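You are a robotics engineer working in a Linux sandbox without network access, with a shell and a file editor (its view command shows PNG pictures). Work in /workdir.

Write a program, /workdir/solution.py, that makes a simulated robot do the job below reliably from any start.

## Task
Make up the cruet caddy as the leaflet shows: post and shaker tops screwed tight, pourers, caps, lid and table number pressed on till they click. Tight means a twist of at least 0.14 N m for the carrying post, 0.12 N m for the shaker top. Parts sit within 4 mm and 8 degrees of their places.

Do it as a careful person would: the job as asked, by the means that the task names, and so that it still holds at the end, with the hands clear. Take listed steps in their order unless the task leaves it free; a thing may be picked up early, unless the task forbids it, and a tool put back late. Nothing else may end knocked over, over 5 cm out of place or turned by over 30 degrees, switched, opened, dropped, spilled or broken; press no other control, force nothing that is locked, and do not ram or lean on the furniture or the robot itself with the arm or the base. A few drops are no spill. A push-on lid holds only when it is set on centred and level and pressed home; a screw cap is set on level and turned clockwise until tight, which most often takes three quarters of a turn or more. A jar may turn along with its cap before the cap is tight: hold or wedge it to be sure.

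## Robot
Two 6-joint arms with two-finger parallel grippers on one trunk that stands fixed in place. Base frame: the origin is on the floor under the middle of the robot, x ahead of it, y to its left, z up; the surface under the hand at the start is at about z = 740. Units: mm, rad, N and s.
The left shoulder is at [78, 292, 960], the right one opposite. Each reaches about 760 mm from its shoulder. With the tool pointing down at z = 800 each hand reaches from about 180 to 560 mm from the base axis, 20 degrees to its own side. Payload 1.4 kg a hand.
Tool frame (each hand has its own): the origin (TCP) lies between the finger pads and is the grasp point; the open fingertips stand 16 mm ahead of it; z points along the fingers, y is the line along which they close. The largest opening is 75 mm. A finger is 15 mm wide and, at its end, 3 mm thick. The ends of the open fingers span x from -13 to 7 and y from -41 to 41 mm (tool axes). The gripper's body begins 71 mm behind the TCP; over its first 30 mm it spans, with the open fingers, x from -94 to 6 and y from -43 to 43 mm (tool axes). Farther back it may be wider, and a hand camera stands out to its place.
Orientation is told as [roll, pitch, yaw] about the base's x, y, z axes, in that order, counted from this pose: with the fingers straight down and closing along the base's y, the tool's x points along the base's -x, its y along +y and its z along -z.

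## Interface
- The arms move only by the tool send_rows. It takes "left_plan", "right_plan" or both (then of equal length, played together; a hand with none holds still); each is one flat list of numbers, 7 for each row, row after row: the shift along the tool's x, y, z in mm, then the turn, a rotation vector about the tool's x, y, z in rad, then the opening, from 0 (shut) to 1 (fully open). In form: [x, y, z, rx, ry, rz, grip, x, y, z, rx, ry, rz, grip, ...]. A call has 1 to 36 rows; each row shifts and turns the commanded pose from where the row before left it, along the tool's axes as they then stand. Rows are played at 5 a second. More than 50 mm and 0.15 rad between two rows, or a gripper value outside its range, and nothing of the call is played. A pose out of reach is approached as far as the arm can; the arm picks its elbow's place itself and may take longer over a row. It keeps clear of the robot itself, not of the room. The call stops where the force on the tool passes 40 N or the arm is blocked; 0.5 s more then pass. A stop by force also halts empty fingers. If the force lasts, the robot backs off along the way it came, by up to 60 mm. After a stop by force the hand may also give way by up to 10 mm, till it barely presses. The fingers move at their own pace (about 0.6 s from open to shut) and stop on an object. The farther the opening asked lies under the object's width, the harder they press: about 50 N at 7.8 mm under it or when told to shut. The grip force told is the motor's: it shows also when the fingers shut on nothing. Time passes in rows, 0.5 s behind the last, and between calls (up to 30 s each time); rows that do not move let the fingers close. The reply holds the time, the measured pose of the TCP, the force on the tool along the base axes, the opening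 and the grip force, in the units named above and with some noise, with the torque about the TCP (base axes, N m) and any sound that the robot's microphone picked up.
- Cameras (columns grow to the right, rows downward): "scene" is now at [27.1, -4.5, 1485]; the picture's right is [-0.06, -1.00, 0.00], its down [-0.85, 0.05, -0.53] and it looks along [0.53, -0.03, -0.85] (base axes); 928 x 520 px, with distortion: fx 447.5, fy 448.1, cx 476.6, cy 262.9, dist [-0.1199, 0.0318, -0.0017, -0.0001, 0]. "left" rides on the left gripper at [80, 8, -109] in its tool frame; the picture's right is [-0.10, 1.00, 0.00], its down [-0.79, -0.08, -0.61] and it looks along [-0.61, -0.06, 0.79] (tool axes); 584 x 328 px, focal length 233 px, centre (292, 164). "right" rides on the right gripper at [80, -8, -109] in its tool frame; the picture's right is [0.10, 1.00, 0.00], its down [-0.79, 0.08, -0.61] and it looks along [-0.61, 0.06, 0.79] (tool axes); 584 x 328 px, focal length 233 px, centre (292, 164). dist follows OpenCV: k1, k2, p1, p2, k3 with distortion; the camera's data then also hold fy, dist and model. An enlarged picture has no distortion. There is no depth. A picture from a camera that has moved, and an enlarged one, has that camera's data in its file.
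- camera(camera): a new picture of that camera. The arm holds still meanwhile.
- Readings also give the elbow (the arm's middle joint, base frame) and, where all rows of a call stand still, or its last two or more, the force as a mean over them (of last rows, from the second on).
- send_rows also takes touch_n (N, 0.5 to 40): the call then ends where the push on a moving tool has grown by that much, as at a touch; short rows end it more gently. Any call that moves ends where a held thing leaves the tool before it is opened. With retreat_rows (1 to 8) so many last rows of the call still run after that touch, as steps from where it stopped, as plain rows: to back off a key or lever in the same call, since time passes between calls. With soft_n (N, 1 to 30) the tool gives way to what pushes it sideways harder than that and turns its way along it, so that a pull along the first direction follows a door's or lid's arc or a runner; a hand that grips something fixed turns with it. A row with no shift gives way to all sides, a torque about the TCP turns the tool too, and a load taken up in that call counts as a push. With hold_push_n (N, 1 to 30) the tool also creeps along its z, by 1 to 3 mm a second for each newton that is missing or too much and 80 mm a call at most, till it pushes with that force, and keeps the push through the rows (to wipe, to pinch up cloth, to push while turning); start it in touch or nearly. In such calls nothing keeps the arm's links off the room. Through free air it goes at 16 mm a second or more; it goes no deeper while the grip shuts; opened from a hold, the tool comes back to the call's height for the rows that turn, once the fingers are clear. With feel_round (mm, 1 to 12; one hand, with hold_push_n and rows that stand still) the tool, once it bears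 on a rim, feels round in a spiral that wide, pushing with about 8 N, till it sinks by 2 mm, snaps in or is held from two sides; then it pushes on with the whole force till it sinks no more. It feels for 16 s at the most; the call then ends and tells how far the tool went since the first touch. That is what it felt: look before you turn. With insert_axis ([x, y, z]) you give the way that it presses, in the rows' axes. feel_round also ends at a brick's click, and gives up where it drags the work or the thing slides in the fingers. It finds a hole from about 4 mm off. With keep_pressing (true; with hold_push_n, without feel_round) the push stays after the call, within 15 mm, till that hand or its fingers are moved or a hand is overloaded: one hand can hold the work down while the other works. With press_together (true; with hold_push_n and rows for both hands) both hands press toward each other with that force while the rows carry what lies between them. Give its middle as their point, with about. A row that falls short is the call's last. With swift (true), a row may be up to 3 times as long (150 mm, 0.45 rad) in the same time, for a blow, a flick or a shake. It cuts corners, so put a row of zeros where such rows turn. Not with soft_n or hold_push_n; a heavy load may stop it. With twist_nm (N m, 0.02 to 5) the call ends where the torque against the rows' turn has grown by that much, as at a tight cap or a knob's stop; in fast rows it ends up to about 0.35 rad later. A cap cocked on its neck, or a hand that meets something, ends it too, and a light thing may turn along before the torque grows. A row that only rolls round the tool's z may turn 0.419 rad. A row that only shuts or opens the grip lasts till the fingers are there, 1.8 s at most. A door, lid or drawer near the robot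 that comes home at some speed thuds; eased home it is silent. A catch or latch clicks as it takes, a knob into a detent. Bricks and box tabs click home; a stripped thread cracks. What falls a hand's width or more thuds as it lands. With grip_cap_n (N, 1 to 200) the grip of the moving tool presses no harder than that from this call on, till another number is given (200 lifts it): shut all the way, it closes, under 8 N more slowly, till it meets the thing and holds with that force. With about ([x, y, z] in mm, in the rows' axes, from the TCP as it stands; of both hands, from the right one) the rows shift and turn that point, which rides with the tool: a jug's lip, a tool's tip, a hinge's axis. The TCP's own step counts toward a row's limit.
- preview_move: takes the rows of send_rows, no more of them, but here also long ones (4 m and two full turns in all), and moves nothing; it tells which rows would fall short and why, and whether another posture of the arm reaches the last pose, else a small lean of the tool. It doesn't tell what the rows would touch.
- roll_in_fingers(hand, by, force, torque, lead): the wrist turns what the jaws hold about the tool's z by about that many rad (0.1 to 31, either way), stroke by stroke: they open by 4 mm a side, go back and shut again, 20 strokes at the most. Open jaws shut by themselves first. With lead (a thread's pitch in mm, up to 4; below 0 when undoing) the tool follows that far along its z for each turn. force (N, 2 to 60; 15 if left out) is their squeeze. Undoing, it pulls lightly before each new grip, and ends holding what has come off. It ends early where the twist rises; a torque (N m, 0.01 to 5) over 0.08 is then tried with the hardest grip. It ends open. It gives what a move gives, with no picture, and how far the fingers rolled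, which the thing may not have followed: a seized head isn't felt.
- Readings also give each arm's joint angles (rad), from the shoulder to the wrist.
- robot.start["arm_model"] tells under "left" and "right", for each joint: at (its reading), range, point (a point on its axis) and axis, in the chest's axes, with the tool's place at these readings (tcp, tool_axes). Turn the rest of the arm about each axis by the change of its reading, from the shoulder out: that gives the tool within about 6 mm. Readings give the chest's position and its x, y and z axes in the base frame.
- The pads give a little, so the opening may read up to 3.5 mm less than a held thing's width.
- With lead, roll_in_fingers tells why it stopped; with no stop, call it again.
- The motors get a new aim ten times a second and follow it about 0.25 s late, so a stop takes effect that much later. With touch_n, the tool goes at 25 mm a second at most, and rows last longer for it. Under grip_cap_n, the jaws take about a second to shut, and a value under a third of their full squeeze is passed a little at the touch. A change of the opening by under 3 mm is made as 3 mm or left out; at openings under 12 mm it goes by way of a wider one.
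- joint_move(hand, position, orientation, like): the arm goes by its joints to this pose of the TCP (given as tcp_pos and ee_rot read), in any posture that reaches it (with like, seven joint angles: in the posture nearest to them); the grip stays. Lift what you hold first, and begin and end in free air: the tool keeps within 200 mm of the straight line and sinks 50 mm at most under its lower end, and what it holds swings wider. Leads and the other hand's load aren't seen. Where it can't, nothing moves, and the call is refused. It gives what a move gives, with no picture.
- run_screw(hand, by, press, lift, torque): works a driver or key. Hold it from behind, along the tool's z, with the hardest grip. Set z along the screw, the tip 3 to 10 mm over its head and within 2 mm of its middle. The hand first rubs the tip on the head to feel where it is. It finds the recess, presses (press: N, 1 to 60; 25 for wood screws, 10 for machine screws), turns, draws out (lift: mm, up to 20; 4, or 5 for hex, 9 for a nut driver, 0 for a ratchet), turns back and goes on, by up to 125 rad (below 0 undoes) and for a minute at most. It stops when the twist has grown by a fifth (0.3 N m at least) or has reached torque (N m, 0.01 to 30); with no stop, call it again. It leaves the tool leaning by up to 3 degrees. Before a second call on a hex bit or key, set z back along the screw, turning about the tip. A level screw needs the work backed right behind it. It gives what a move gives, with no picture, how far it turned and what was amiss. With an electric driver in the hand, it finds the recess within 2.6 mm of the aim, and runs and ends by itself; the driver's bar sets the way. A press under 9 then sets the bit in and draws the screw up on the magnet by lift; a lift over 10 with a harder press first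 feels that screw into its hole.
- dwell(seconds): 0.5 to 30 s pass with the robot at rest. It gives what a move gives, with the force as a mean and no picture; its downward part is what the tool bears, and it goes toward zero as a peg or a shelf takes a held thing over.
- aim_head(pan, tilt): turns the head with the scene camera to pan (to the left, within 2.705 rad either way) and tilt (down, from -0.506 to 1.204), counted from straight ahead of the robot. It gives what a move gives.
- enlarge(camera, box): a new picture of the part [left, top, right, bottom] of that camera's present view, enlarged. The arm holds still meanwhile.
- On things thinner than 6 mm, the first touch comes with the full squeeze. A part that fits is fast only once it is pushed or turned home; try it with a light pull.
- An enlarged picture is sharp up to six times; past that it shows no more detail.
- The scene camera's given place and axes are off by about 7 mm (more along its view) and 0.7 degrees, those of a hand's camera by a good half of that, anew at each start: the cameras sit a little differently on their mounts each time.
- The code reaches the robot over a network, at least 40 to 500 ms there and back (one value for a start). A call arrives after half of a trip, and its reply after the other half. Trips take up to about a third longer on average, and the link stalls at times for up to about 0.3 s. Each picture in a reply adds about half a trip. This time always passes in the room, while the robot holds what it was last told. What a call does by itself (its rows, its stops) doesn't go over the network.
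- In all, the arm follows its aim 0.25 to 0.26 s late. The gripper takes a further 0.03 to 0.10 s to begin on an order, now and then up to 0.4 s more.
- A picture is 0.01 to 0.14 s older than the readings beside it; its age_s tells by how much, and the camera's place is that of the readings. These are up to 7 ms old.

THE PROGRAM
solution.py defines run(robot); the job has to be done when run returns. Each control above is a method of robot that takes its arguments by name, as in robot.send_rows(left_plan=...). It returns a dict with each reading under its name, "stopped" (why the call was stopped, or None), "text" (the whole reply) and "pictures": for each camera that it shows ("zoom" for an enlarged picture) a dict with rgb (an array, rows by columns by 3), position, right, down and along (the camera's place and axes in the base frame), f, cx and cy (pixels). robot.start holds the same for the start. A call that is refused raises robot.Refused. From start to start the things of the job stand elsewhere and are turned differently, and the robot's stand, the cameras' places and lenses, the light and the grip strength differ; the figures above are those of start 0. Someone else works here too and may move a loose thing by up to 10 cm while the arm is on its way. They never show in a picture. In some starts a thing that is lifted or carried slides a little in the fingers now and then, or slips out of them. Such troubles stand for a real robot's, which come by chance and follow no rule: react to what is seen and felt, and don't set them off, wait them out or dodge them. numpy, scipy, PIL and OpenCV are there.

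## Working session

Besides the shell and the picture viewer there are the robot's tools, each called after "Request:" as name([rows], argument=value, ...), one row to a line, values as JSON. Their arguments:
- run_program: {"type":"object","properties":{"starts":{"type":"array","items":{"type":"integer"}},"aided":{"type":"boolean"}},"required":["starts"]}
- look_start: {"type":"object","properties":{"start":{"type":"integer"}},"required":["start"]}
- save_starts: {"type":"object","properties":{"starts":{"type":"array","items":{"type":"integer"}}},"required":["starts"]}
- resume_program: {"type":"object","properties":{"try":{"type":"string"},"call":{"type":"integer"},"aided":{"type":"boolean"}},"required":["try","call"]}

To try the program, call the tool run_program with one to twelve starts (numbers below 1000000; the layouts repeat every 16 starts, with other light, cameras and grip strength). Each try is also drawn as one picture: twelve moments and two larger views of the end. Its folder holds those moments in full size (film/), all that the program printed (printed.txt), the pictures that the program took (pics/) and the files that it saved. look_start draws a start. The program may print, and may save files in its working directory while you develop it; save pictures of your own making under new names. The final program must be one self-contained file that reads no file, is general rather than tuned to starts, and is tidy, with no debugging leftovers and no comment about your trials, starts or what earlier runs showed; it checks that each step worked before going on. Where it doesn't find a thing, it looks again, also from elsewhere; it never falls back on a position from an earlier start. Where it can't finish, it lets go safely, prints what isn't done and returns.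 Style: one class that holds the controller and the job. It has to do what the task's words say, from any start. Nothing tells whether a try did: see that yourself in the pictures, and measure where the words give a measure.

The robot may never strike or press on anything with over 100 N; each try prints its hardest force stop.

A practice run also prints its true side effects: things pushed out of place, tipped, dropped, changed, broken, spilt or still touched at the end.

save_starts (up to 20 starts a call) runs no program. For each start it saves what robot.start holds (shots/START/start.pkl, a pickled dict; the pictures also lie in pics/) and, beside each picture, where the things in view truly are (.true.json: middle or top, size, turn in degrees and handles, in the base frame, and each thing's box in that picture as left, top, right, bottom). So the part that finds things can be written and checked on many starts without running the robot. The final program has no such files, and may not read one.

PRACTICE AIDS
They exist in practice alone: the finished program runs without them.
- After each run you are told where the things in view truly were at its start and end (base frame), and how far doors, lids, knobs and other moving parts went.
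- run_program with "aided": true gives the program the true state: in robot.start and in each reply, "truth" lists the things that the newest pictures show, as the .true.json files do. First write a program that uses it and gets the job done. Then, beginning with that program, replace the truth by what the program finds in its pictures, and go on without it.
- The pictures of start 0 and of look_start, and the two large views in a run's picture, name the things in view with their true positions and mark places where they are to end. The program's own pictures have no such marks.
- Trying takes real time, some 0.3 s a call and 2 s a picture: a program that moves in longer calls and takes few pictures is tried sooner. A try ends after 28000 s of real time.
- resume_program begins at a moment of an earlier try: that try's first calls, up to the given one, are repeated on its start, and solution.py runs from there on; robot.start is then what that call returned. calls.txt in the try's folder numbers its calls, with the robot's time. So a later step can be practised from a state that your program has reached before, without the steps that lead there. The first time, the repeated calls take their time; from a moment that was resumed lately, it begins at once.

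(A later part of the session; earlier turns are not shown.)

```bash
cd /workdir && cat src/f_belief.py src/l_survey.py
```

```text
KINDS = {name: name.split()[0] for name in (
    "block", "oil", "vinegar", "pot", "pepper", "lid", "menu", "holder", "leaflet", "stand", "post", "salt", "napkins",
    "number", "pourer 1", "pourer 2", "top 1", "top 2", "cap 1", "cap 2")}
LOCAL_STRAY = spread(1.0, 0.25)
MOUNT_DOUBT = spread(3.6, 0.35)
BLOCK_SLIDE = spread([1, 1, 0], [0, 0, 0.4])


class Setback(Exception):
    """A step did not work; the text says how."""


class CruetCaddy:
    """The controller and the job.

    One Kalman filter holds the errors of the scene camera, of both arms with their cameras, and of
    every thing's pose. Each outline that is found in a picture corrects all of them together.
    """

    def __init__(self, robot):
        self.robot, self.things, self.handled = robot, {}, set()
        self.hand, self.clicked, self.span, self.floor = "left", False, (0.0, 0.0), TABLE
        self.target, self.shunned = None, []
        self.seats = {name: Record(base=base, place=np.array(place, float), entry=entry, turned=0.0, tight=False, done=False)
                      for name, (base, place, entry) in SEATS.items()}
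        self.random = np.random.default_rng(0)
        sizes = {"scene": 6, **dict.fromkeys(KINDS, 6)}
        for hand in SIDES:
            sizes.update({hand: len(STRAY_SIZES), hand + " local": 6, hand + " mount": 6})
        ends = np.cumsum(list(sizes.values()))
        self.slots = {name: slice(end - size, end) for (name, size), end in zip(sizes.items(), ends)}
        self.doubt = np.zeros((ends[-1], ends[-1]))
        self.scene_error, self.corrected = np.zeros(6), np.zeros(ends[-1])
        self.loosen("scene", spread(6, 0.6))
        self.cameras = {camera: plain_view(camera, picture) for camera, picture in robot.start["pictures"].items()}
        self.arms = {}
        for hand, side in SIDES.items():
            reading = read_tool(robot.start, hand)
            self.arms[hand] = Record(side=side, reading=reading, aim=reading, held=None, opening=FULLY_OPEN,
                                     width=robot.start[hand + "_width"], given_mount=inverse(reading) @ self.cameras[hand].given)
            self.unlearn(hand)

    # ---- The filter ---------------------------------------------------------------------------

    def own(self, name):
        """Picks one body's errors out of all."""
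        return np.eye(len(self.doubt))[self.slots[name]]

    def loosen(self, name, noise):
        self.doubt[self.slots[name], self.slots[name]] += noise

    def redefine(self, name, slopes, noise):
        """A body's errors are from now on these slopes of all errors, and some noise of their own."""
        self.doubt[self.slots[name]] = slopes @ self.doubt
        self.doubt[:, self.slots[name]] = self.doubt @ slopes.T
        self.loosen(name, noise)

    def unlearn(self, hand):
        """Drops what is known of an arm's errors."""
        arm = self.arms[hand]
        arm.stray, arm.local, arm.mount = np.zeros(len(STRAY_SIZES)), np.zeros(6), arm.given_mount
        for name, noise in (hand, np.diag(STRAY_SIZES ** 2)), (hand + " local", LOCAL_STRAY), (hand + " mount", MOUNT_DOUBT):
            self.redefine(name, 0 * self.own(name), noise)

    def stray(self, hand, readings):
        arm = self.arms[hand]
        return stray_slopes(arm.side, readings) @ arm.stray + arm.local

    def tool(self, hand):
        """Where the tool truly is."""
        return nudged(self.arms[hand].reading, self.stray(hand, self.arms[hand].reading))

    def reading_for(self, hand, tools, rounds=3):
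        readings = tools
        for _ in range(rounds):
            readings = nudged(tools, -self.stray(hand, readings))
        return readings

    def tool_slopes(self, hand):
        arm = self.arms[hand]
        return stray_slopes(arm.side, arm.reading) @ self.own(hand) + self.own(hand + " local")

    def thing_slopes(self, thing):
        if thing.hand is None:
            return self.own(thing.name)
        tool = self.tool(thing.hand)
        slopes = lever(tool, thing.pose) @ self.tool_slopes(thing.hand)
        return slopes + in_axes(tool) @ self.own(thing.name) if thing.name in KINDS else slopes

    def thing_pose(self, thing):
        thing = self.things.get(thing.name, thing)
        return thing.pose if thing.hand is None else self.tool(thing.hand) @ thing.in_hand

    def view_pose(self, view):
        if view.camera == "scene":
            return view.given @ nudged(np.eye(4), self.scene_error)
        return self.tool(view.camera) @ self.arms[view.camera].mount

    def view_slopes(self, view):
        if view.camera == "scene":
            return in_axes(view.given) @ self.own("scene")
        tool = self.tool(view.camera)
        return (lever(tool, view.pose) @ self.tool_slopes(view.camera)
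                + in_axes(tool) @ self.own(view.camera + " mount"))

    def correct(self, change):
        self.corrected = self.corrected + change
        self.scene_error += change[self.slots["scene"]]
        for hand, arm in self.arms.items():
            arm.stray += change[self.slots[hand]]
            arm.local += change[self.slots[hand + " local"]]
            arm.mount = nudged(arm.mount, change[self.slots[hand + " mount"]])
        for name, thing in self.things.items():
            if thing.hand is None:
                thing.pose = nudged(thing.pose, change[self.slots[name]])
            else:
                thing.in_hand = nudged(thing.in_hand, change[self.slots[name]])
                thing.pose = self.thing_pose(thing)

    def stack_on(self, base):
        """A thing and all that rests on it."""
        return [base] + [thing for other in self.things.values() if other.base == base.name
                         for thing in self.stack_on(other)]

    def jostle(self, base, noise):
        """A thing may have moved by this noise, with all that rests on it."""
        slopes = sum(self.own(thing.name).T @ lever(base.pose, thing.pose) for thing in self.stack_on(base))
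        self.doubt += slopes @ noise @ slopes.T

    def put(self, name, pose, noise, base=None):
        """Notes a thing at rest, as sure as the noise and the named thing that it rests on."""
        thing = self.things.setdefault(name, Record(name=name, kind=KINDS[name], shape=SHAPES[KINDS[name]], lead=0.0))
        thing.pose, thing.rest, thing.hand, thing.base = pose, pose, None, base
        slopes = lever(self.things[base].pose, pose) @ self.own(base) if base else 0 * self.own(name)
        self.redefine(name, slopes, noise)
        return thing

    def fingers(self, hand):
        return Record(name=hand + " fingers", kind="fingers", shape=hand_shape(self.arms[hand].width),
                      pose=self.tool(hand), hand=hand, in_hand=np.eye(4))

    # ---- Looking ------------------------------------------------------------------------------

    def note_reading(self, hand, reading):
        arm = self.arms[hand]
        kept = np.exp(-max(way_length(arm.reading, reading) - 0.5, 0) / 300)
        strain = np.ptp(overstretch(arm.side, np.array([arm.reading, reading])))
        arm.reading, arm.local = reading, arm.local * kept
        if kept < 1:
            self.redefine(hand + " local", kept * self.own(hand + " local"), (1 - kept ** 2 + strain ** 2) * LOCAL_STRAY)
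        if arm.held:
            arm.held.pose = self.thing_pose(arm.held)

    def call(self, control, **arguments):
        """Calls the robot and notes its readings."""
        reply = getattr(self.robot, control)(**arguments)
        for hand, arm in self.arms.items():
            if hand + "_tcp_pos" in reply:
                self.note_reading(hand, read_tool(reply, hand))
                arm.width = reply[hand + "_width"]
        self.clicked |= "snap" in str(reply.get("heard"))
        return reply

    def whole_view(self, camera):
        """What a camera would take in now."""
        return changed(self.cameras[camera], pose=self.view_pose(self.cameras[camera]))

    def picture(self, camera, points=None, most=6.0):
        """A new view of a camera, enlarged round the points if any are given."""
        if points is None:
            picture = self.call("camera", camera=camera)["pictures"][camera]
        else:
            box = box_round(self.whole_view(camera), points, most)
            picture = self.call("enlarge", camera=camera, box=box)["pictures"]["zoom"]
        view = plain_view(camera, picture)
        if camera in SIDES:
            self.note_reading(camera, view.given @ inverse(self.arms[camera].given_mount))
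        view.pose = self.view_pose(view)
        return view

    def overview(self, zoom, height):
        """The scene camera's view of the whole table and so many mm over its far side, enlarged."""
        whole = self.whole_view("scene")
        corners = np.array([(x, y, z) for x, z in ((170, TABLE), (840, TABLE + height)) for y in (-720, 720)], float)
        points = np.concatenate([corners, corners * [1, 0, 1]])
        pixels, size = raw_pixels(whole, points), np.floor(whole.size / zoom)
        counts = np.ceil(1.06 * np.ptp(pixels, axis=0) / size).astype(int)
        lows = product(*[np.linspace(*ends) for ends in zip(pixels.min(0), pixels.max(0) - size, counts)])
        replies = [self.call("enlarge", camera="scene", box=np.floor([*low, *(low + size)]).tolist()) for low in lows]
        return pieced([plain_view("scene", reply["pictures"]["zoom"]) for reply in replies], whole, points, zoom)

    def blockers(self, view):
        """All that may stand in the way of a view."""
        limbs = [Record(name=hand + " arm", balls=limb_balls(SIDES[hand], self.tool(hand)))
                 for hand in SIDES if hand != view.camera]
        return [*self.things.values(), *(self.fingers(hand) for hand in SIDES), *limbs]

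    def sight(self, view, thing):
        """Fits a thing in a view, within what the filter allows; nothing is noted yet."""
        view.pose = self.view_pose(view)
        thing = changed(thing, pose=self.thing_pose(thing))
        slopes = self.thing_slopes(thing) - lever(view.pose, thing.pose) @ self.view_slopes(view)
        floor = shape_doubt(view, thing)
        view.levels = {factor: changed(level, pose=view.pose) for factor, level in view.levels.items()}
        thing = changed(thing, slopes=slopes, spread=slopes @ self.doubt @ slopes.T + floor, floor=floor)
        return find(view, thing, self.blockers(view))

    def accept(self, view, found):
        """Corrects the filter by a fit."""
        seen, applied = inverse(view.pose) @ found.pose, np.zeros(len(self.doubt))
        cross = self.doubt @ found.slopes.T
        damping = np.linalg.inv(np.eye(6) + found.information @ (found.slopes @ cross + found.floor))
        for _ in range(3):
            miss = step_between(self.thing_pose(found), self.view_pose(view) @ seen) + found.slopes @ applied
            change = cross @ damping @ (found.pull + found.information @ miss)
            self.correct(change - applied)
            applied = change
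        self.doubt -= cross @ damping @ found.information @ cross.T
        self.doubt = (self.doubt + self.doubt.T) / 2
        view.pose = self.view_pose(view)

    def observe(self, view, thing):
        found = self.sight(view, thing)
        if found and found.support > 0.5 and found.surprise < 30:
            self.accept(view, found)

    # ---- Searching ----------------------------------------------------------------------------

    def missing(self, names=KINDS):
        return [name for name in names if name not in self.things]

    def forget(self, thing):
        for part in self.stack_on(thing):
            del self.things[part.name]

    def has_room(self, thing):
        """Whether a thing could be there, or would stand in another."""
        balls = shape_balls(thing.shape)
        others = [other for other in self.things.values() if other.name != thing.name and other.hand is None]
        return gap_to(others, carry(thing.pose, balls[:, :3])[None], balls[:, 3])[0] > -min(thing.shape.radius / 3, 8)

    def detect(self, view, name, spots, cell):
        """Looks for a thing on the table round the spots, and notes it if it is found."""
        kind, blockers, best = KINDS[name], self.blockers(view), Record(worth=0.5 if name.startswith("pourer") else 0.58)
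        size = 3 + SHAPES[kind].radius / 20
        noise = spread([size, size, 0.1], [0.05, 0.05, 6])
        upset = name in self.handled and len(SHAPES[kind].cones) > 0
        for lying in (False, True) if upset else RESTS.get(kind) or (False,):
            model = Record(name=name, kind=kind, shape=SHAPES[kind], pose=resting(kind, lying))
            for pose in candidates(view, model, spots, cell, blockers):
                found = self.sight(view, self.put(name, pose, noise))
                del self.things[name]
                if found and found.seen >= 20 and self.has_room(found):
                    found.worth, found.start = likeness(view, found, blockers), pose
                    best = found if found.worth > best.worth else best
        if hasattr(best, "start"):
            self.put(name, best.start, noise)
            self.accept(view, best)

    def scan(self, view, spots, cell, names=KINDS):
        """Looks in a view for all that is missing; the post is in its stand at first, the menu in its holder."""
        seen = tones_at(view, (spots[:, None] + sunflower(12, 0, cell / 2)).reshape(-1, 3), self.blockers(view))
        if len(seen) < 12:
            return
        view.table = np.median(seen, axis=0)
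        for name in self.missing(names):
            partner, place = PARTNERS.get(name, (None, None))
            if partner in self.things and not self.handled & {name, partner}:
                thing = self.put(name, self.things[partner].pose @ shift(place), spread([0.8, 0.8, 0.3], 0.7), partner)
                if name == "holder":
                    thing.base, self.things[partner].base = None, name
                self.locate(view, thing, (0,))
            elif not partner or self.handled & {name, partner}:
                self.detect(view, name, spots, cell)

    def scan_table(self, names=KINDS):
        view = self.overview(3, 340)
        self.scan(view, table_grid(100), 100, names)
        return view

    def scan_block(self, view, names):
        """Looks for parts that may have come to lie on the block."""
        for name in self.missing(names):
            if name in self.handled and "block" in self.things and hasattr(view, "table"):
                spots = np.array(list(product((-90, -30, 30, 90), (-55, 0, 55), (BLOCK_TOP,))))
                self.detect(view, name, carry(self.things["block"].pose, spots), 60)

    def search(self, view, wanted):
        """Looks for the wanted things with the hands' cameras, first where the head's view shows least."""
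        heights = [SHAPES[KINDS[name]].height + BLOCK_TOP * (name in self.handled) for name in self.missing()]
        self.floor = TABLE + min(max(heights, default=0), 150)
        self.scan_block(view, wanted)
        things, points = list(self.things.values()), table_grid(25)
        reach = np.min([np.linalg.norm((points - arm_base(side))[:, :2], axis=1) for side in SIDES.values()], 0)
        points = points[(reach < 740) & (gap_to(things, points[:, None] + 8 * Z, 0.0) > 3)
                        & (np.abs(points[:, 1] - np.mean(self.span)) < np.ptp(self.span) / 2 + 120)
                        & in_sight(view, points, [thing for thing in things if thing.name == "leaflet"])]
        needs = np.where(in_sight(view, points + 8 * Z, self.blockers(view)), 0.1, 1.0)
        neighbours = np.linalg.norm(points[:, None] - points, axis=-1) < 110
        for _ in range(24):
            if not self.missing(wanted):
                break
            near = np.flatnonzero(neighbours[(neighbours @ needs).argmax()])
            seen = near[self.go_to_see(points[near] + 8 * Z, needs[near], (110, 330))]
            needs[near] *= 0.6
            if len(seen):
                self.see_landmarks(self.picture(self.hand), ("block", "stand", "menu", "napkins", "oil", "vinegar"))
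                view = self.picture(self.hand, np.concatenate([points[seen] - 20 * X, points[seen] + 60 * Z]), 3.0)
                self.scan(view, np.unique(np.round(points[seen] / 50), axis=0) * [50, 50, 0] + TABLE * Z, 55)
                self.scan_block(view, wanted)
                needs[seen] *= 0.1

    def survey(self):
        """Clears the head's view, finds the things and gets to know the arms."""
        for hand, side in SIDES.items():
            self.follow(hand, swing(side, self.tool(hand), parked_tool(side)), 40.0)
        self.call("aim_head", pan=0.0, tilt=0.92)
        self.cameras["scene"] = self.picture("scene")
        view = self.scan_table()
        if self.missing():
            view = self.scan_table()
        across = [thing.pose[1, 3] for thing in self.things.values()] or [0.0]
        self.span = min(across), max(across)
        self.search(view, ["block"])
        if "block" in self.things:
            for hand in SIDES:
                self.calibrate(hand)
            self.search(view, KINDS)
        self.floor = TABLE

    def take_stock(self, wanted):
        """With the hands parked, checks where the loose things are, and looks for any that are gone."""
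        for hand in SIDES:
            self.park(hand)
        view, gone = self.overview(2, 90), {}
        for thing in list(self.things.values()):
            if thing.name not in self.things or thing.hand or thing.name in SEATS and self.is_seated(thing.name):
                continue
            if thing.name not in wanted and self.is_unmoved(view, thing):
                continue
            sizes = (1, 4, 12, 40) if thing.name == "block" else (1, 4, 12)
            if self.locate(self.close_up("scene", [thing], 40), thing, sizes) is False:
                gone.update({part.name: part for part in self.stack_on(thing)})
                self.forget(thing)
                thing.base = None
        if gone or self.missing(wanted):
            view = self.scan_table([name for name in KINDS if name not in gone or not gone[name].base])
            for name, thing in gone.items():
                if thing.base in self.things and name not in self.things:
                    self.put(name, self.things[thing.base].pose @ inverse(gone[thing.base].pose) @ thing.pose,
                             spread(1, 1), thing.base)
                elif name not in self.things and name not in wanted:
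                    self.put(name, thing.pose, spread([5, 5, 0.1], [0.05, 0.05, 5]))
            self.search(view, wanted)
            self.floor = TABLE
```

```bash
cd /workdir && cat src/i_look.py src/m_job.py src/z_run.py
```

```text
    # ---- Keeping track ------------------------------------------------------------------------

    def close_up(self, camera, things, margin=8.0):
        """An enlarged view of the things, as far as they are in the camera's field."""
        points = np.concatenate([carry(thing.pose, box_corners(thing.shape.rim.min(0) - margin,
                                                               thing.shape.rim.max(0) + margin)) for thing in things])
        return self.picture(camera, points, 6.0 if camera == "scene" else 4.0)

    def shows(self, view, thing):
        """How many points of a thing's outline are in sight, and whether they are enough to go by."""
        view.pose = self.view_pose(view)
        count = len(contour(view, thing, self.blockers(view))[0])
        return count, count >= 20 and count > 0.3 * len(contour(view, thing)[0])

    def unsettle(self, thing, size, camera=None):
        """A thing may have slid by about so many mm: in the fingers, on what bears it, or over the table.

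        A hand on which its place in a camera's view depends may be a little off as well.
        """
        for hand in ({camera} ^ {thing.hand}) & set(SIDES) if camera else ():
            self.loosen(hand + " local", min(size / 2, 2) ** 2 * LOCAL_STRAY)
        if thing.hand:
            to_origin = lever(shift(PINCH), thing.in_hand)
            rocking = 0.1 if is_turned(thing) else 0.5
            noise = spread(size * np.array([0.5, 0.05, 0.7]), size * np.array([rocking, 1.2, rocking]))
            self.loosen(thing.name, to_origin @ noise @ to_origin.T)
        elif thing.base:
            self.jostle(thing, spread(0.5 * size, size))
        else:
            to_origin = lever(shift(carry(thing.pose, thing.shape.middle)), thing.pose)
            noise = spread([size, size, 0], [0, 0, size * min(60 / thing.shape.radius, 2.5)])
            self.jostle(thing, to_origin @ noise @ to_origin.T)

    def locate(self, view, thing, sizes=(0, 3, 12)):
        """Looks for a thing ever farther from its place; tells whether it is there, or None where it is hidden.

        Of a load, a clear glimpse between the fingers is enough.
        """
        (count, enough), doubt, best = self.shows(view, thing), self.doubt.copy(), Record(worth=0.45, size=None)
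        for rank, size in enumerate(sizes if enough else sizes[:bool(thing.hand) and count >= 10]):
            self.unsettle(thing, size, view.camera)
            found = self.sight(view, thing)
            self.doubt = doubt.copy()
            if found and found.surprise < 30 and found.support > (0.57 if enough else 0.75):
                worth = 0.35 + (found.support - 0.35) * min(1.1 * found.seen / count, 1) - 0.004 * found.surprise - 0.05 * rank
                best = changed(found, worth=worth, size=size) if worth > best.worth else best
            if best.worth > 0.68:
                break
        if best.size is None:
            return False if enough else None
        self.unsettle(thing, best.size, view.camera)
        self.accept(view, best)
        if thing.kind == "cap" and not (thing.hand or is_upright(thing)):
            self.weigh_ends(view, thing)
        return True

    def is_unmoved(self, view, thing):
        found = self.sight(view, thing)
        return found is not None and found.support > 0.65 and found.surprise < 15

    def weigh_ends(self, view, thing):
        """Adds to the lead that a lying cap's record has over the one turned end for end, and keeps the better."""
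        middle = shift(carry(thing.pose, thing.shape.middle))
        poses = thing.pose, middle @ turn(Z, np.pi) @ inverse(middle) @ thing.pose
        loose = spread([1.5, 1.5, 0.5], [0.1, 0.1, 5])
        same, other = (fit(view, changed(thing, pose=pose, spread=loose), self.blockers(view), pose, 8) for pose in poses)
        thing.lead += (same.support - other.support) * np.sqrt(same.seen)
        if thing.lead < 0:
            thing.pose, thing.rest, thing.lead = poses[1], poses[1], -thing.lead
            self.unsettle(thing, 1.0)
            self.observe(view, thing)

    def see_landmarks(self, view, names=("block",)):
        """Corrects the filter by those of the named things that are in sight; a moved block is followed."""
        for name in names:
            if name in self.things:
                self.locate(view, self.things[name], (0, 3))

    def viewpoints(self, hand, point, distances, margin):
        """Free tool poses that show a place from these distances, in many attitudes."""
        count, draw = 400, self.random.uniform
        facing = heading(point - arm_base(SIDES[hand])) + draw(-0.7, 0.7, count)
        tools = (shift(point) @ turn(Z, facing) @ leaning_tool(draw(-0.3, 1.0, count)) @ turn(Z, draw(-1, 1, count))
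                 @ shift(np.outer(draw(*distances, count), -Z)) @ turn(Y, draw(0, 0.3, count)))
        tools = tools[self.unease(hand, tools) < 1.5]
        return tools[self.room(hand, tools) > margin] if len(tools) else tools

    def hand_view(self, hand, tool):
        """What a hand's camera would take in with the tool at a pose."""
        return changed(self.cameras[hand], pose=tool @ self.arms[hand].mount)

    def go_to_see(self, points, needs, distances):
        """Brings a hand's camera to where it shows what is needed most; tells which of the points it shows."""
        best = Record(worth=0.0, seen=np.zeros(len(points), bool))
        for hand in SIDES:
            for tool in self.viewpoints(hand, np.average(points, 0, needs), distances, 35)[:25]:
                seen = in_sight(self.hand_view(hand, tool), points, self.things.values())
                if needs[seen].sum() > best.worth and not self.arms[hand].held:
                    best = Record(worth=needs[seen].sum(), hand=hand, tool=tool, seen=seen)
        if best.worth:
            self.park(OTHER[best.hand])
            self.travel(best.hand, best.tool)
        return best.seen

    def look_round(self, hand):
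        """Looks at the fingers, and at the block from the sides that tell most; counts the looks that found it."""
        block, fingers, found = self.things["block"], self.fingers(hand), 0
        self.observe(self.picture(hand, carry(fingers.pose, box_corners((-25, -55, -25), (10, 55, 25)))), fingers)
        for _ in range(5):
            tools = self.viewpoints(hand, carry(block.pose, BLOCK_TOP * Z), (120, 280), 48)
            if len(tools):
                slopes, slot = stray_slopes(SIDES[hand], tools), self.slots[hand]
                doubts = slopes @ self.doubt[slot, slot] @ np.swapaxes(slopes, 1, 2)
                gains = np.linalg.slogdet(doubts + LOCAL_STRAY)[1] - way_length(self.tool(hand), tools) / 200
                self.travel(hand, tools[gains.argmax()])
                found += bool(self.locate(self.picture(hand), block, (0,)))
        self.park(hand)
        return found

    def calibrate(self, hand):
        """Learns how an arm strays and where its camera sits; begins anew if the block has not stayed put."""
        for needed in (4, 4, 3, 0):
            self.unlearn(hand)
            doubt, corrected = self.doubt.copy(), self.corrected
            found, block = self.look_round(hand), self.things["block"]
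            if not needed or found >= needed and self.is_unmoved(self.close_up("scene", [block], 40), block):
                return
            self.correct(corrected - self.corrected)
            self.doubt = doubt
            self.take_stock(["block"])
            if "block" not in self.things:
                raise Setback("the block is not to be found")
    # ---- The job ------------------------------------------------------------------------------

    def bring(self, name, plan):
        """Moves a part as the plan says, step by step, till it is in its place or the plan is content."""
        for count in range(12):
            if count == 0 or name not in self.things or not self.things[name].hand:
                self.take_stock([name])
            if name not in self.things:
                raise Setback(f"the {name} is not to be found")
            thing, move = self.things[name], plan(name)
            if move is None:
                return
            if move.cost > 200:
                raise Setback(f"no hand can bring the {name} to its place")
            if move.to == "shove":
                self.shove(thing, move)
            elif not thing.hand:
                self.take(thing, move)
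            elif move.to == "hand":
                self.hand_over(thing, move)
            elif move.to == "table":
                self.put_down(thing, move.goal)
            else:
                return self.set_in_place(thing, move.goal)
        raise Setback(f"the {name} did not get to its place")

    def unload(self, thing):
        """Sets the load down on a free spot, or else where it came from."""
        move = self.best_stopover(thing, self.holds(thing, self.things), self.things)
        self.put_down(thing, move.goal if move.cost < np.inf else thing.rest)

    def recover(self, keep_load=False):
        """Takes the push off, lets go of what needn't be held and parks both hands."""
        self.floor = TABLE
        for hand, arm in [*self.arms.items()] * 3:
            try:
                if arm.held or not self.is_parked(hand):
                    self.ease(hand)
                    if arm.held and not keep_load:
                        self.unload(arm.held)
                    if not arm.held and arm.opening < arm.width:
                        self.set_opening(hand, arm.width + 11)
                    self.park(hand)
            except (Setback, self.robot.Refused) as setback:
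                print(setback)

    def is_fast(self, name):
        kind = KINDS[name]
        return self.seats[name].tight if kind in THREADS else self.clicked or kind not in PRESSES

    def mount(self, name):
        """Does all for one part, trying again in another way after a setback."""
        self.clicked, self.shunned, presses, hand = False, [], 0, self.hand
        for count in range(10):
            try:
                self.target = None
                if count in (3, 7) and not self.arms[hand].held:
                    self.take_stock(["block"])
                    self.calibrate(hand)
                if not self.is_seated(name):
                    self.bring(name, self.next_move)
                elif not self.is_fast(name) and KINDS[name] in THREADS:
                    self.screw(self.things[name])
                elif not self.is_fast(name):
                    presses += 1
                    self.press_home(self.things[name], gripped=presses % 3 == 0)
                self.inspect(self.things[name])
                if self.is_fast(name):
                    self.seats[name].done = True
                    return
            except (Setback, self.robot.Refused) as setback:
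                print(f"{name}: {setback}")
                hand = self.hand
                if self.target is not None:
                    self.shunned.append(self.target)
                self.recover(keep_load=len(self.shunned) % 2 == 1 or RESTS.get(KINDS[name]) == ())
        self.recover()

    def attempt(self, step, *arguments):
        """Takes a step and tells whether it worked; if not, it says why and recovers."""
        try:
            step(*arguments)
            return True
        except (Setback, self.robot.Refused) as setback:
            print(setback)
            self.recover()
            return False

    def clear_corners(self):
        """Moves the empty block, and parts that the filled caddy would shut in, so that the hands get at everything."""
        block = self.things["block"]
        slide = self.best_drag(block) if len(self.stack_on(block)) == 1 else None
        if slide is not None:
            self.attempt(self.drag, block, slide)
        for name in self.seats:
            for _ in range(3):
                if name not in self.things or not self.early_move(name) or self.attempt(self.bring, name, self.early_move):
                    break

    def work_through(self):
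        """Takes the leaflet's steps in their order, as far as each part gets to its place."""
        for step in STEPS:
            for name in self.arrange([name for name in step if not self.seats[name].done]):
                self.mount(name)
                if not self.is_seated(name):
                    return

    def review(self):
        """Looks whether all that was done still holds."""
        self.attempt(self.take_stock, ["block"])
        for name, seat in self.seats.items():
            thing = self.things.get(name)
            if seat.done and thing and self.locate(self.close_up("scene", [thing], 15), thing, (0, 3)) is False:
                self.attempt(self.inspect, thing)
            seat.done = seat.done and self.is_seated(name)
            self.recover()

    def make_up(self):
        for _ in range(3):
            if self.attempt(self.survey):
                break
        undone = list(self.seats)
        for _ in range(2):
            if undone and "block" in self.things:
                self.clear_corners()
                self.work_through()
                self.recover()
                self.review()
                undone = [name for name, seat in self.seats.items() if not seat.done]
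        print("Not done: " + ", ".join(undone) if undone else "The caddy is made up.")
def run(robot):
    CruetCaddy(robot).make_up()
```

```bash
cd /workdir && cat src/j_skills.py src/k_screw.py
```

```text
    # ---- Taking and setting down --------------------------------------------------------------

    def hover_near(self, hand, target, points):
        """A roomy pose with a free straight way to the target, from which the points are seen if possible."""
        self.target = target
        ups, backs = np.array(list(product((0, 15, 30, 50, 75, 105, 140, 180), (0, 25, 50, 80)))).T
        hovers = shift(np.outer(ups, Z)) @ target @ shift(np.outer(backs, -Z))
        gaps, need = self.room(hand, hovers), min(self.room(hand, target[None])[0] - 2, 4)
        blockers = [thing for thing in self.things.values() if thing.hand is None]
        seen = np.array([in_sight(self.hand_view(hand, hover), points, blockers).mean() for hover in hovers])
        costs = way_length(hovers, target) / 100 - 2 * seen + 4 * np.maximum(1 - gaps / 22, 0) + 0.6 * self.unease(hand, hovers)
        for i in np.argsort(costs):
            if gaps[i] > 6 and self.room(hand, straight(hovers[i], target)).min() > need:
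                return hovers[i]
        raise Setback(f"no free approach for the {hand} arm")

    def withdraw(self, hand):
        """Backs the hand away from what it has worked on."""
        tool = self.tool(hand)
        try:
            self.glide(hand, self.hover_near(hand, tool, carry(tool, [3 * FINGERTIP * Z])), 10.0)
        except Setback:
            self.edge_away(hand)

    def reach(self, hand, thing, grasp, opening, point=PINCH):
        """Brings the tool to a pose at a thing, by sight; stops short where the thing has moved."""
        arm, planned = self.arms[hand], thing.pose @ grasp
        target = lambda: thing.pose @ grasp
        if not thing.hand:
            self.park(OTHER[hand])
        arm.opening = min(opening, FULLY_OPEN)
        marks = carry(thing.pose, thing.shape.rim + unit(thing.shape.rim - thing.shape.middle) * 3)
        self.travel(hand, self.hover_near(hand, planned, marks))
        self.see_landmarks(self.picture(hand), ("block", "stand"))
        for short, margin in ((12, 20), (0, 8)):
            if self.locate(self.close_up(hand, [thing], margin), thing) is False and not self.locate(
                    self.close_up("scene", [thing], margin), thing, (0,)):
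                raise Setback(f"the {thing.name} is not where it was")
            if way_length(planned, target()) > 45:
                return False
            back = self.tool(hand)[:3, 3] - target()[:3, 3]
            self.glide(hand, shift(unit(back) * min(short, np.linalg.norm(back))) @ target(), 6.0 + short / 1.5)
        self.settle(hand, target(), point, 0.9)
        return True

    def grip(self, hand, thing):
        opening = self.arms[hand].opening
        self.set_opening(hand, 0)
        if not 1.3 < self.arms[hand].width < self.width_at(hand, thing) + 7:
            self.set_opening(hand, opening)
            raise Setback(f"the fingers missed the {thing.name}")

    def attach(self, hand, thing):
        """Notes that the pads hold a thing and have centred it; too wide an opening tells that it is still askew."""
        tool = self.tool(hand)
        slopes = in_axes(tool).T @ (self.thing_slopes(thing) - lever(tool, thing.pose) @ self.tool_slopes(hand))
        held = inverse(tool) @ thing.pose
        pinch = shift(held[:3, 3] + held[:3, 2] * np.dot(PINCH - held[:3, 3], held[:3, 2]) if is_turned(thing)
                      else PINCH - held[:3, 1] * np.dot(PINCH - held[:3, 3], held[:3, 1]))
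        across = unit(Y - held[:3, 2] * held[1, 2]) if is_turned(thing) else held[:3, 1] * np.sign(held[1, 1])
        askew = max(self.arms[hand].width - self.width_at(hand, thing) - 0.5, 0) / 10
        centring = np.r_[-pinch[1, 3] * Y, unit(np.cross(across, Y)) * max(angle_between(across, Y) - askew, 0)]
        thing.hand, thing.base, thing.in_hand = hand, None, nudged(pinch, centring) @ inverse(pinch) @ held
        to_origin = lever(pinch, held)
        rocking = 0.6 if is_turned(thing) else 1.5
        noise = spread(np.array([0.7, 0.3, 0.7]) + 3 * askew, np.array([rocking, 1.2, rocking]) + 18 * askew)
        self.redefine(thing.name, to_origin @ np.diag([1, 0, 1, 0, 1, 0]) @ lever(held, pinch) @ slopes,
                      to_origin @ noise @ to_origin.T)
        thing.pose, thing.gripped, self.arms[hand].held = self.thing_pose(thing), self.arms[hand].width, thing

    def take(self, thing, move):
        """Picks a thing up and looks how it sits in the fingers."""
        hand = move.hand
        if self.reach(hand, thing, move.pick, girth(thing.shape, move.pick) + 18):
            self.handled.add(thing.name)
            thing.rest = thing.pose
            self.grip(hand, thing)
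            self.attach(hand, thing)
            self.glide(hand, shift(26 * Z) @ self.tool(hand), 6.0)
            self.locate(self.close_up(hand, [thing]), thing)

    def shove(self, thing, move):
        """Moves a thing over the table with the shut fingertips: from behind it, or after a dip, pressing on its top."""
        hand, force = move.hand, -5.0 * Z * bool(move.dip)
        if self.reach(hand, thing, move.pick, 0, FINGERTIP * Z):
            self.handled.add(thing.name)
            for step in -move.dip * Z, move.stroke:
                self.glide(hand, shift(step) @ self.tool(hand), 3.0, force=force)
            thing.pose = shift(move.slide) @ thing.pose
            self.unsettle(thing, 8)
            self.glide(hand, shift(10 * Z - 6 * unit(move.slide) * (not move.dip)) @ self.tool(hand), 6.0)
            self.withdraw(hand)
            if not self.locate(self.close_up(hand, [thing], 40), thing):
                self.forget(thing)

    def drag(self, block, slide):
        """Draws the empty block over the table by its stud."""
        stud, (grasps, _, costs) = shift(self.seats["post"].place * [1, 1, 0]), pressing_poses(BLOCK_TOP + 2.5)
        ends = shift([0 * slide, slide]) @ block.pose @ stud
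        hand, index, spin = self.best_contact(block, ends, grasps, costs, np.full(len(grasps), 26.0))
        if self.reach(hand, block, stud @ spin @ grasps[index], 26.0):
            self.grip(hand, block)
            start = self.tool(hand)
            self.glide(hand, shift(slide) @ start, 4.0)
            self.ease(hand)
            block.pose = shift((self.tool(hand) - start)[:3, 3] * [1, 1, 0]) @ block.pose
            self.jostle(block, spread([4, 4, 0], [0, 0, 5]))
            self.set_opening(hand, 26.0)
            self.withdraw(hand)
        self.take_stock(["block"])

    def hand_over(self, thing, move):
        """Holds the load out and has the other hand take it."""
        giver, taker = move.hand, OTHER[move.hand]
        self.travel(giver, move.goal @ move.grasp)
        self.see_landmarks(self.picture(giver))
        self.locate(self.close_up(giver, [thing]), thing, (1, 4, 12))
        if self.reach(taker, thing, move.onward, girth(thing.shape, move.onward) + 18):
            self.grip(taker, thing)
            self.attach(taker, thing)
            self.arms[giver].held = None
            self.set_opening(giver, self.arms[giver].width + 22)
            self.withdraw(giver)
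            self.locate(self.close_up(taker, [thing]), thing, (1, 4, 12))
        self.park(OTHER[thing.hand])

    def let_go(self, hand, pose, noise, base=None):
        """Opens the fingers, notes the load at rest and backs away."""
        arm = self.arms[hand]
        thing, arm.held = arm.held, None
        self.ease(hand)
        self.set_opening(hand, arm.width + 11)
        self.put(thing.name, pose, noise, base)
        self.withdraw(hand)

    def put_down(self, thing, goal):
        """Sets the load down on the table."""
        hand = thing.hand
        above = lambda gap: shift(gap * Z) @ goal @ inverse(thing.in_hand)
        self.travel(hand, self.hover_near(hand, above(20), goal[None, :3, 3]))
        self.see_landmarks(self.picture(hand))
        self.locate(self.close_up(hand, [thing]), thing, (1, 4, 12))
        self.glide(hand, above(20))
        self.glide(hand, above(6), 6.0)
        self.lower(hand, above(-9), PINCH, 0)
        pose = shift((thing.pose[:3, 3] - goal[:3, 3]) * [1, 1, 0]) @ goal
        self.let_go(hand, pose, spread([2, 2, 0.1], [0.05, 0.05, 3]))

    # ---- Fitting ------------------------------------------------------------------------------

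    def look_at_fit(self, thing, base, cameras, sizes):
        """Corrects the poses of a load and of what it is to sit on; tells how many of the cameras saw both."""
        self.see_landmarks(self.picture(thing.hand))
        seen, both = [], 0
        for camera in cameras:
            if camera == OTHER[thing.hand]:
                self.see_landmarks(self.picture(camera))
            view = self.close_up(camera, [thing] if base.name == "block" else [thing, base], 15 if base.name == "block" else 8)
            seen.append(self.locate(view, base, (0, 3)))
            both += bool(self.locate(view, thing, sizes) and seen[-1])
        if False in seen and True not in seen:
            raise Setback(f"the {base.name} is not where it was")
        return both

    def witness(self, thing, base):
        """Brings the free hand's camera to where it sees a load and its place from the side, if it can."""
        hand, foot = OTHER[thing.hand], thing.pose[:3, 3]
        ray = unit(foot - self.whole_view(thing.hand).pose[:3, 3])
        blockers = [other for other in self.blockers(self.cameras[hand]) if other.name != hand + " fingers"]

        def worth(tool):
            view = self.hand_view(hand, tool)
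            sight = foot - view.pose[:3, 3]
            shares = [len(contour(view, part, blockers, 1.0)[0]) / (len(contour(view, part, (), 1.0)[0]) + 20) for part in (thing, base)]
            return np.prod(shares) * np.linalg.norm(np.cross(unit(sight), ray)) / (np.linalg.norm(sight) + 200)

        tools = np.concatenate([self.viewpoints(hand, foot, distances, 45)[:30] for distances in ((100, 250), (250, 420))])
        try:
            if len(tools):
                self.travel(hand, max(tools, key=worth))
        except Setback as setback:
            print(setback)
        self.hand = thing.hand

    def hook_in(self, thing, rim):
        """Dips one corner of a flat load, which is over its slot's rim, slides it to the slot's end and levels it."""
        hand, half = thing.hand, thing.shape.rim[:, 0].max()

        def tool(end, lean, inset, height):
            return (shift(height * Z) @ rim @ shift(end * (half - inset) * X) @ turn(Y, end * lean) @ shift(-end * half * X)
                    @ inverse(thing.in_hand))

        obstacles = [other for other in self.things.values() if other is not thing]
        choices = list(product((-1, 1), (0.17, 0.11, 0.0)))
        costs = self.pose_costs(hand, np.array([tool(*choice, 4, -8) for choice in choices]), thing.gripped, obstacles, 12.0)
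        end, lean = choices[(np.minimum(costs, 99) - 40 * np.array(choices)[:, 1]).argmin()]
        inset, depth, corner = 24 * lean, 60 * lean, carry(thing.in_hand, end * half * X)
        self.glide(hand, tool(end, lean, inset, 4), 6.0)
        self.settle(hand, tool(end, lean, inset, 3.5), corner)
        if self.lower(hand, tool(end, lean, inset, -depth), corner, 5) > 2.5:
            return False
        at_end, level = tool(end, lean, -8 * lean, -depth), tool(end, 0, -4 * lean, -0.7 * depth)
        reply = self.follow(hand, np.concatenate([straight(self.tool(hand), at_end), straight(at_end, level)]), 3.0)
        return reply[hand + "_force"][2] < 13

    def sink(self, thing, home):
        """Lowers the load from just over its rim, with a light push where it sticks; tells how far it stays up."""
        hand, entry, foot = thing.hand, self.seats[thing.name].entry, thing.in_hand[:3, 3]
        above = lambda gap: shift(gap * Z) @ home @ inverse(thing.in_hand)
        if is_turned(thing):
            self.settle(hand, above(entry + 3.5), foot)
        elif not self.hook_in(thing, shift(entry * Z) @ home):
            return entry
        for steered in (5 * is_turned(thing), 0, 0):
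            left = self.lower(hand, above(-2), foot, steered) - 2
            if self.clicked or left < min(entry - 4, 4):
                break
            self.press(hand, foot, 6)
            if left + step_between(thing.pose, home)[2] < 1.5:
                break
        return left

    def insert(self, thing, goal):
        """Brings the load over its place and lowers it, trying round about till it goes in."""
        hand, seat = thing.hand, self.seats[thing.name]
        base, cameras = self.things[seat.base], [hand, "scene"]
        place = inverse(base.pose) @ goal
        above = lambda gap: shift((seat.entry + gap) * Z) @ base.pose @ place @ inverse(thing.in_hand)
        marks = carry(goal, sunflower(8, 25, 35) + (seat.entry + 3) * Z)
        self.travel(hand, self.hover_near(hand, above(14), marks))
        self.look_at_fit(thing, base, cameras, (1, 4, 12))
        self.glide(hand, above(14))
        for count, (along, across) in enumerate(PECKS):
            self.glide(hand, above(5), 6.0)
            self.settle(hand, above(5), thing.in_hand[:3, 3], 1.5)
            if (self.look_at_fit(thing, base, cameras, (0.5, 4, 12)) < 2 or count) and len(cameras) == 2:
                self.witness(thing, base)
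                cameras.append(OTHER[hand])
                self.look_at_fit(thing, base, cameras[::-1], (0.5, 4, 12))
            doubtful = thing.pose[:3, 3] - self.whole_view(hand).pose[:3, 3] if is_turned(thing) else goal[:3, 1]
            doubtful = unit(doubtful * [1, 1, 0])
            left = self.sink(thing, shift(along * doubtful + across * np.cross(Z, doubtful)) @ base.pose @ place)
            if self.clicked or is_turned(thing) and left < min(seat.entry - 4, 4):
                return
            self.ease(hand)
            if left < seat.entry - 2:
                self.jostle(self.things["block"], BLOCK_SLIDE)
                self.look_at_fit(thing, base, cameras, (2, 5, 12))
                off = self.offset(thing)
                if off[2, 3] < min(0.45 * seat.entry, 7) and angle_between(off[:3, 2], Z) < 10 * DEG:
                    return
            self.glide(hand, shift(max(above(5)[2, 3] - self.tool(hand)[2, 3], 5) * Z) @ self.tool(hand), 4.0)
            self.jostle(self.things["block"], BLOCK_SLIDE)
        raise Setback(f"the {thing.name} does not go in")

    def set_in_place(self, thing, goal):
        """Puts the load in its place, and presses it home if the grip can."""
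        hand, seat = thing.hand, self.seats[thing.name]
        place = inverse(self.things[seat.base].pose) @ goal
        seat.turned, seat.tight, self.clicked = 0.0, False, False
        self.insert(thing, goal)
        if thing.kind in PRESSES and not self.clicked:
            self.press(hand, thing.in_hand[:3, 3], PRESSES[thing.kind][0])
        self.jostle(self.things["block"], BLOCK_SLIDE)
        self.let_go(hand, self.things[seat.base].pose @ place, spread([0.8, 0.8, 1.0], 1.5), seat.base)

    def offset(self, thing):
        """A part's pose as told from its seat."""
        return inverse(self.seat_pose(thing.name, self.things)) @ thing.pose

    def sits(self, thing):
        off, lowest = self.offset(thing), -THREADS.get(thing.kind, (0, 0))[1] - 4
        return np.hypot(*off[:2, 3]) < 5 and lowest < off[2, 3] < 5 and angle_between(off[:3, 2], Z) < 9 * DEG

    def inspect(self, thing):
        """Checks by sight, from up to three sides, that a part sits in its place; if not, it is a loose part again."""
        seen = []
        for side in range(3):
            if side:
                points = carry(thing.pose, thing.shape.rim + 5 * unit(thing.shape.rim - thing.shape.middle))
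                self.go_to_see(points, np.ones(len(points)), (60, 200))
            self.see_landmarks(self.picture(self.hand))
            seen += [self.locate(self.close_up(camera, [thing], 15), thing, (0, 4, 12)) for camera in (self.hand, "scene")]
            if True in seen[-2:] and self.sits(thing):
                return
        if False in seen and True not in seen:
            self.forget(thing)
        elif not self.sits(thing):
            thing.base = None
        if not self.is_seated(thing.name):
            raise Setback(f"the {thing.name} does not sit in its place")

    def press_home(self, thing, gripped):
        """Presses a part that sits loose till it clicks: with the fingertips, or gripped anew."""
        if gripped:
            grasps, costs = standing_grasps(thing.kind)
            points, openings = np.tile(PINCH, (len(grasps), 1)), girth(thing.shape, grasps) + 12
        else:
            grasps, points, costs = pressing_poses(PRESSES[thing.kind][1])
            openings = np.full(len(grasps), PRESSES[thing.kind][2])
        hand, index, spin = self.best_contact(thing, thing.pose[None], grasps, costs, openings)
        grasp, point, opening = spin @ grasps[index], points[index], openings[index]
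        if not self.reach(hand, thing, shift((0 if gripped else 4) * Z) @ grasp, opening, point):
            raise Setback(f"the {thing.name} has moved")
        if gripped:
            self.grip(hand, thing)
        else:
            self.lower(hand, shift(-8 * Z) @ thing.pose @ grasp, point, 3)
        self.press(hand, point, 32)
        self.ease(hand)
        self.set_opening(hand, opening)
        self.jostle(self.things["block"], BLOCK_SLIDE)
        self.withdraw(hand)

    # ---- Screwing -----------------------------------------------------------------------------

    def circle(self, thing, arc, start, end):
        return levelled(thing.pose) @ turn(Z, np.linspace(start, end, int(abs(end - start) / 0.06) + 2)) @ arc.grasp

    def arc_angle(self, thing, arc):
        """Where on its arc the hand is."""
        spin = inverse(levelled(thing.pose)) @ self.tool(arc.hand) @ inverse(arc.grasp)
        middle = (arc.start + arc.end) / 2
        return middle + wrapped(heading(spin[:3, 0]) - middle)

    def twist(self, thing, arc, force, torque, pace):
        """Turns the gripped part clockwise to the end of the arc; tells whether the torque stopped it first."""
        hand, seat, (pitch, length) = arc.hand, self.seats[thing.name], THREADS[thing.kind]
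        start = self.arc_angle(thing, arc)
        self.bear(hand, self.arms[hand].reading, PINCH, force)
        way = self.circle(thing, arc, start, arc.end)
        way = shift((self.tool(hand)[2, 3] - way[0, 2, 3]) * Z) @ way
        stopped = self.follow(hand, way, pace, force, twist_nm=torque)["stopped"]
        before, seat.turned = seat.turned, seat.turned + start - self.arc_angle(thing, arc)
        sunk = np.minimum(np.array([before, seat.turned]) * pitch / (2 * np.pi), length)
        thing.pose = shift((sunk[0] - sunk[1]) * Z) @ thing.pose
        return "torque" in str(stopped)

    def stroke(self, thing, arc, late, again):
        """One stroke, so many rad after the thread should have ended; tells whether the torque stopped it.

        Near the end a shaker is wedged in its hole, so that it does not turn along.
        """
        hand, force, torque = arc.hand, -12.0 * Z, 0.3 if again else 0.2
        if thing.kind == "top":
            torque = 0.2 if late < 5 else 0.16
            if late + arc.start - arc.end > -0.6:
                force = -16 * Z + 5 * unit((self.things["block"].pose[:3, 3] - thing.pose[:3, 3]) * [1, 1, 0])
        self.follow(hand, self.circle(thing, arc, self.arc_angle(thing, arc), arc.start), 24.0)
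        self.see_landmarks(self.picture(hand))
        self.locate(self.close_up(hand, [thing], 15), thing, (0, 3))
        self.settle(hand, self.circle(thing, arc, arc.start, arc.end)[0], PINCH, 0.9)
        self.grip(hand, thing)
        stopped = self.twist(thing, arc, force, torque, 8.0 if again else 14.0)
        self.ease(hand)
        self.set_opening(hand, arc.opening)
        self.jostle(self.things["block"], BLOCK_SLIDE)
        self.jostle(thing, spread(0.4, 0.3))
        return stopped

    def screw(self, thing):
        """Turns a part that sits on its thread clockwise till the torque has stopped two strokes running."""
        seat, (pitch, length), arc = self.seats[thing.name], THREADS[thing.kind], self.best_arc(thing)
        whole, stops = 2 * np.pi * length / pitch, 0
        if not self.reach(arc.hand, thing, turn(Z, arc.way_in) @ arc.grasp, arc.opening):
            raise Setback(f"the {thing.name} has moved")
        for _ in range(int((max(whole - seat.turned, 0) + 7) / (arc.start - arc.end)) + 4):
            stops = stops + 1 if self.stroke(thing, arc, seat.turned - whole, stops > 0) else 0
            seat.tight = stops >= 2 and seat.turned > whole - 0.35
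            if seat.tight:
                break
        self.follow(arc.hand, self.circle(thing, arc, self.arc_angle(thing, arc), arc.way_in), 24.0)
        self.withdraw(arc.hand)
        self.jostle(thing, spread([0, 0, 1.5], 0))
        if not seat.tight:
            self.inspect(thing)
            if self.offset(thing)[2, 3] > -0.4 * length:
                thing.base = None
                raise Setback(f"the {thing.name} has not taken the thread")
            seat.tight = stops >= 2 and self.offset(thing)[2, 3] < 1.2 - length
```

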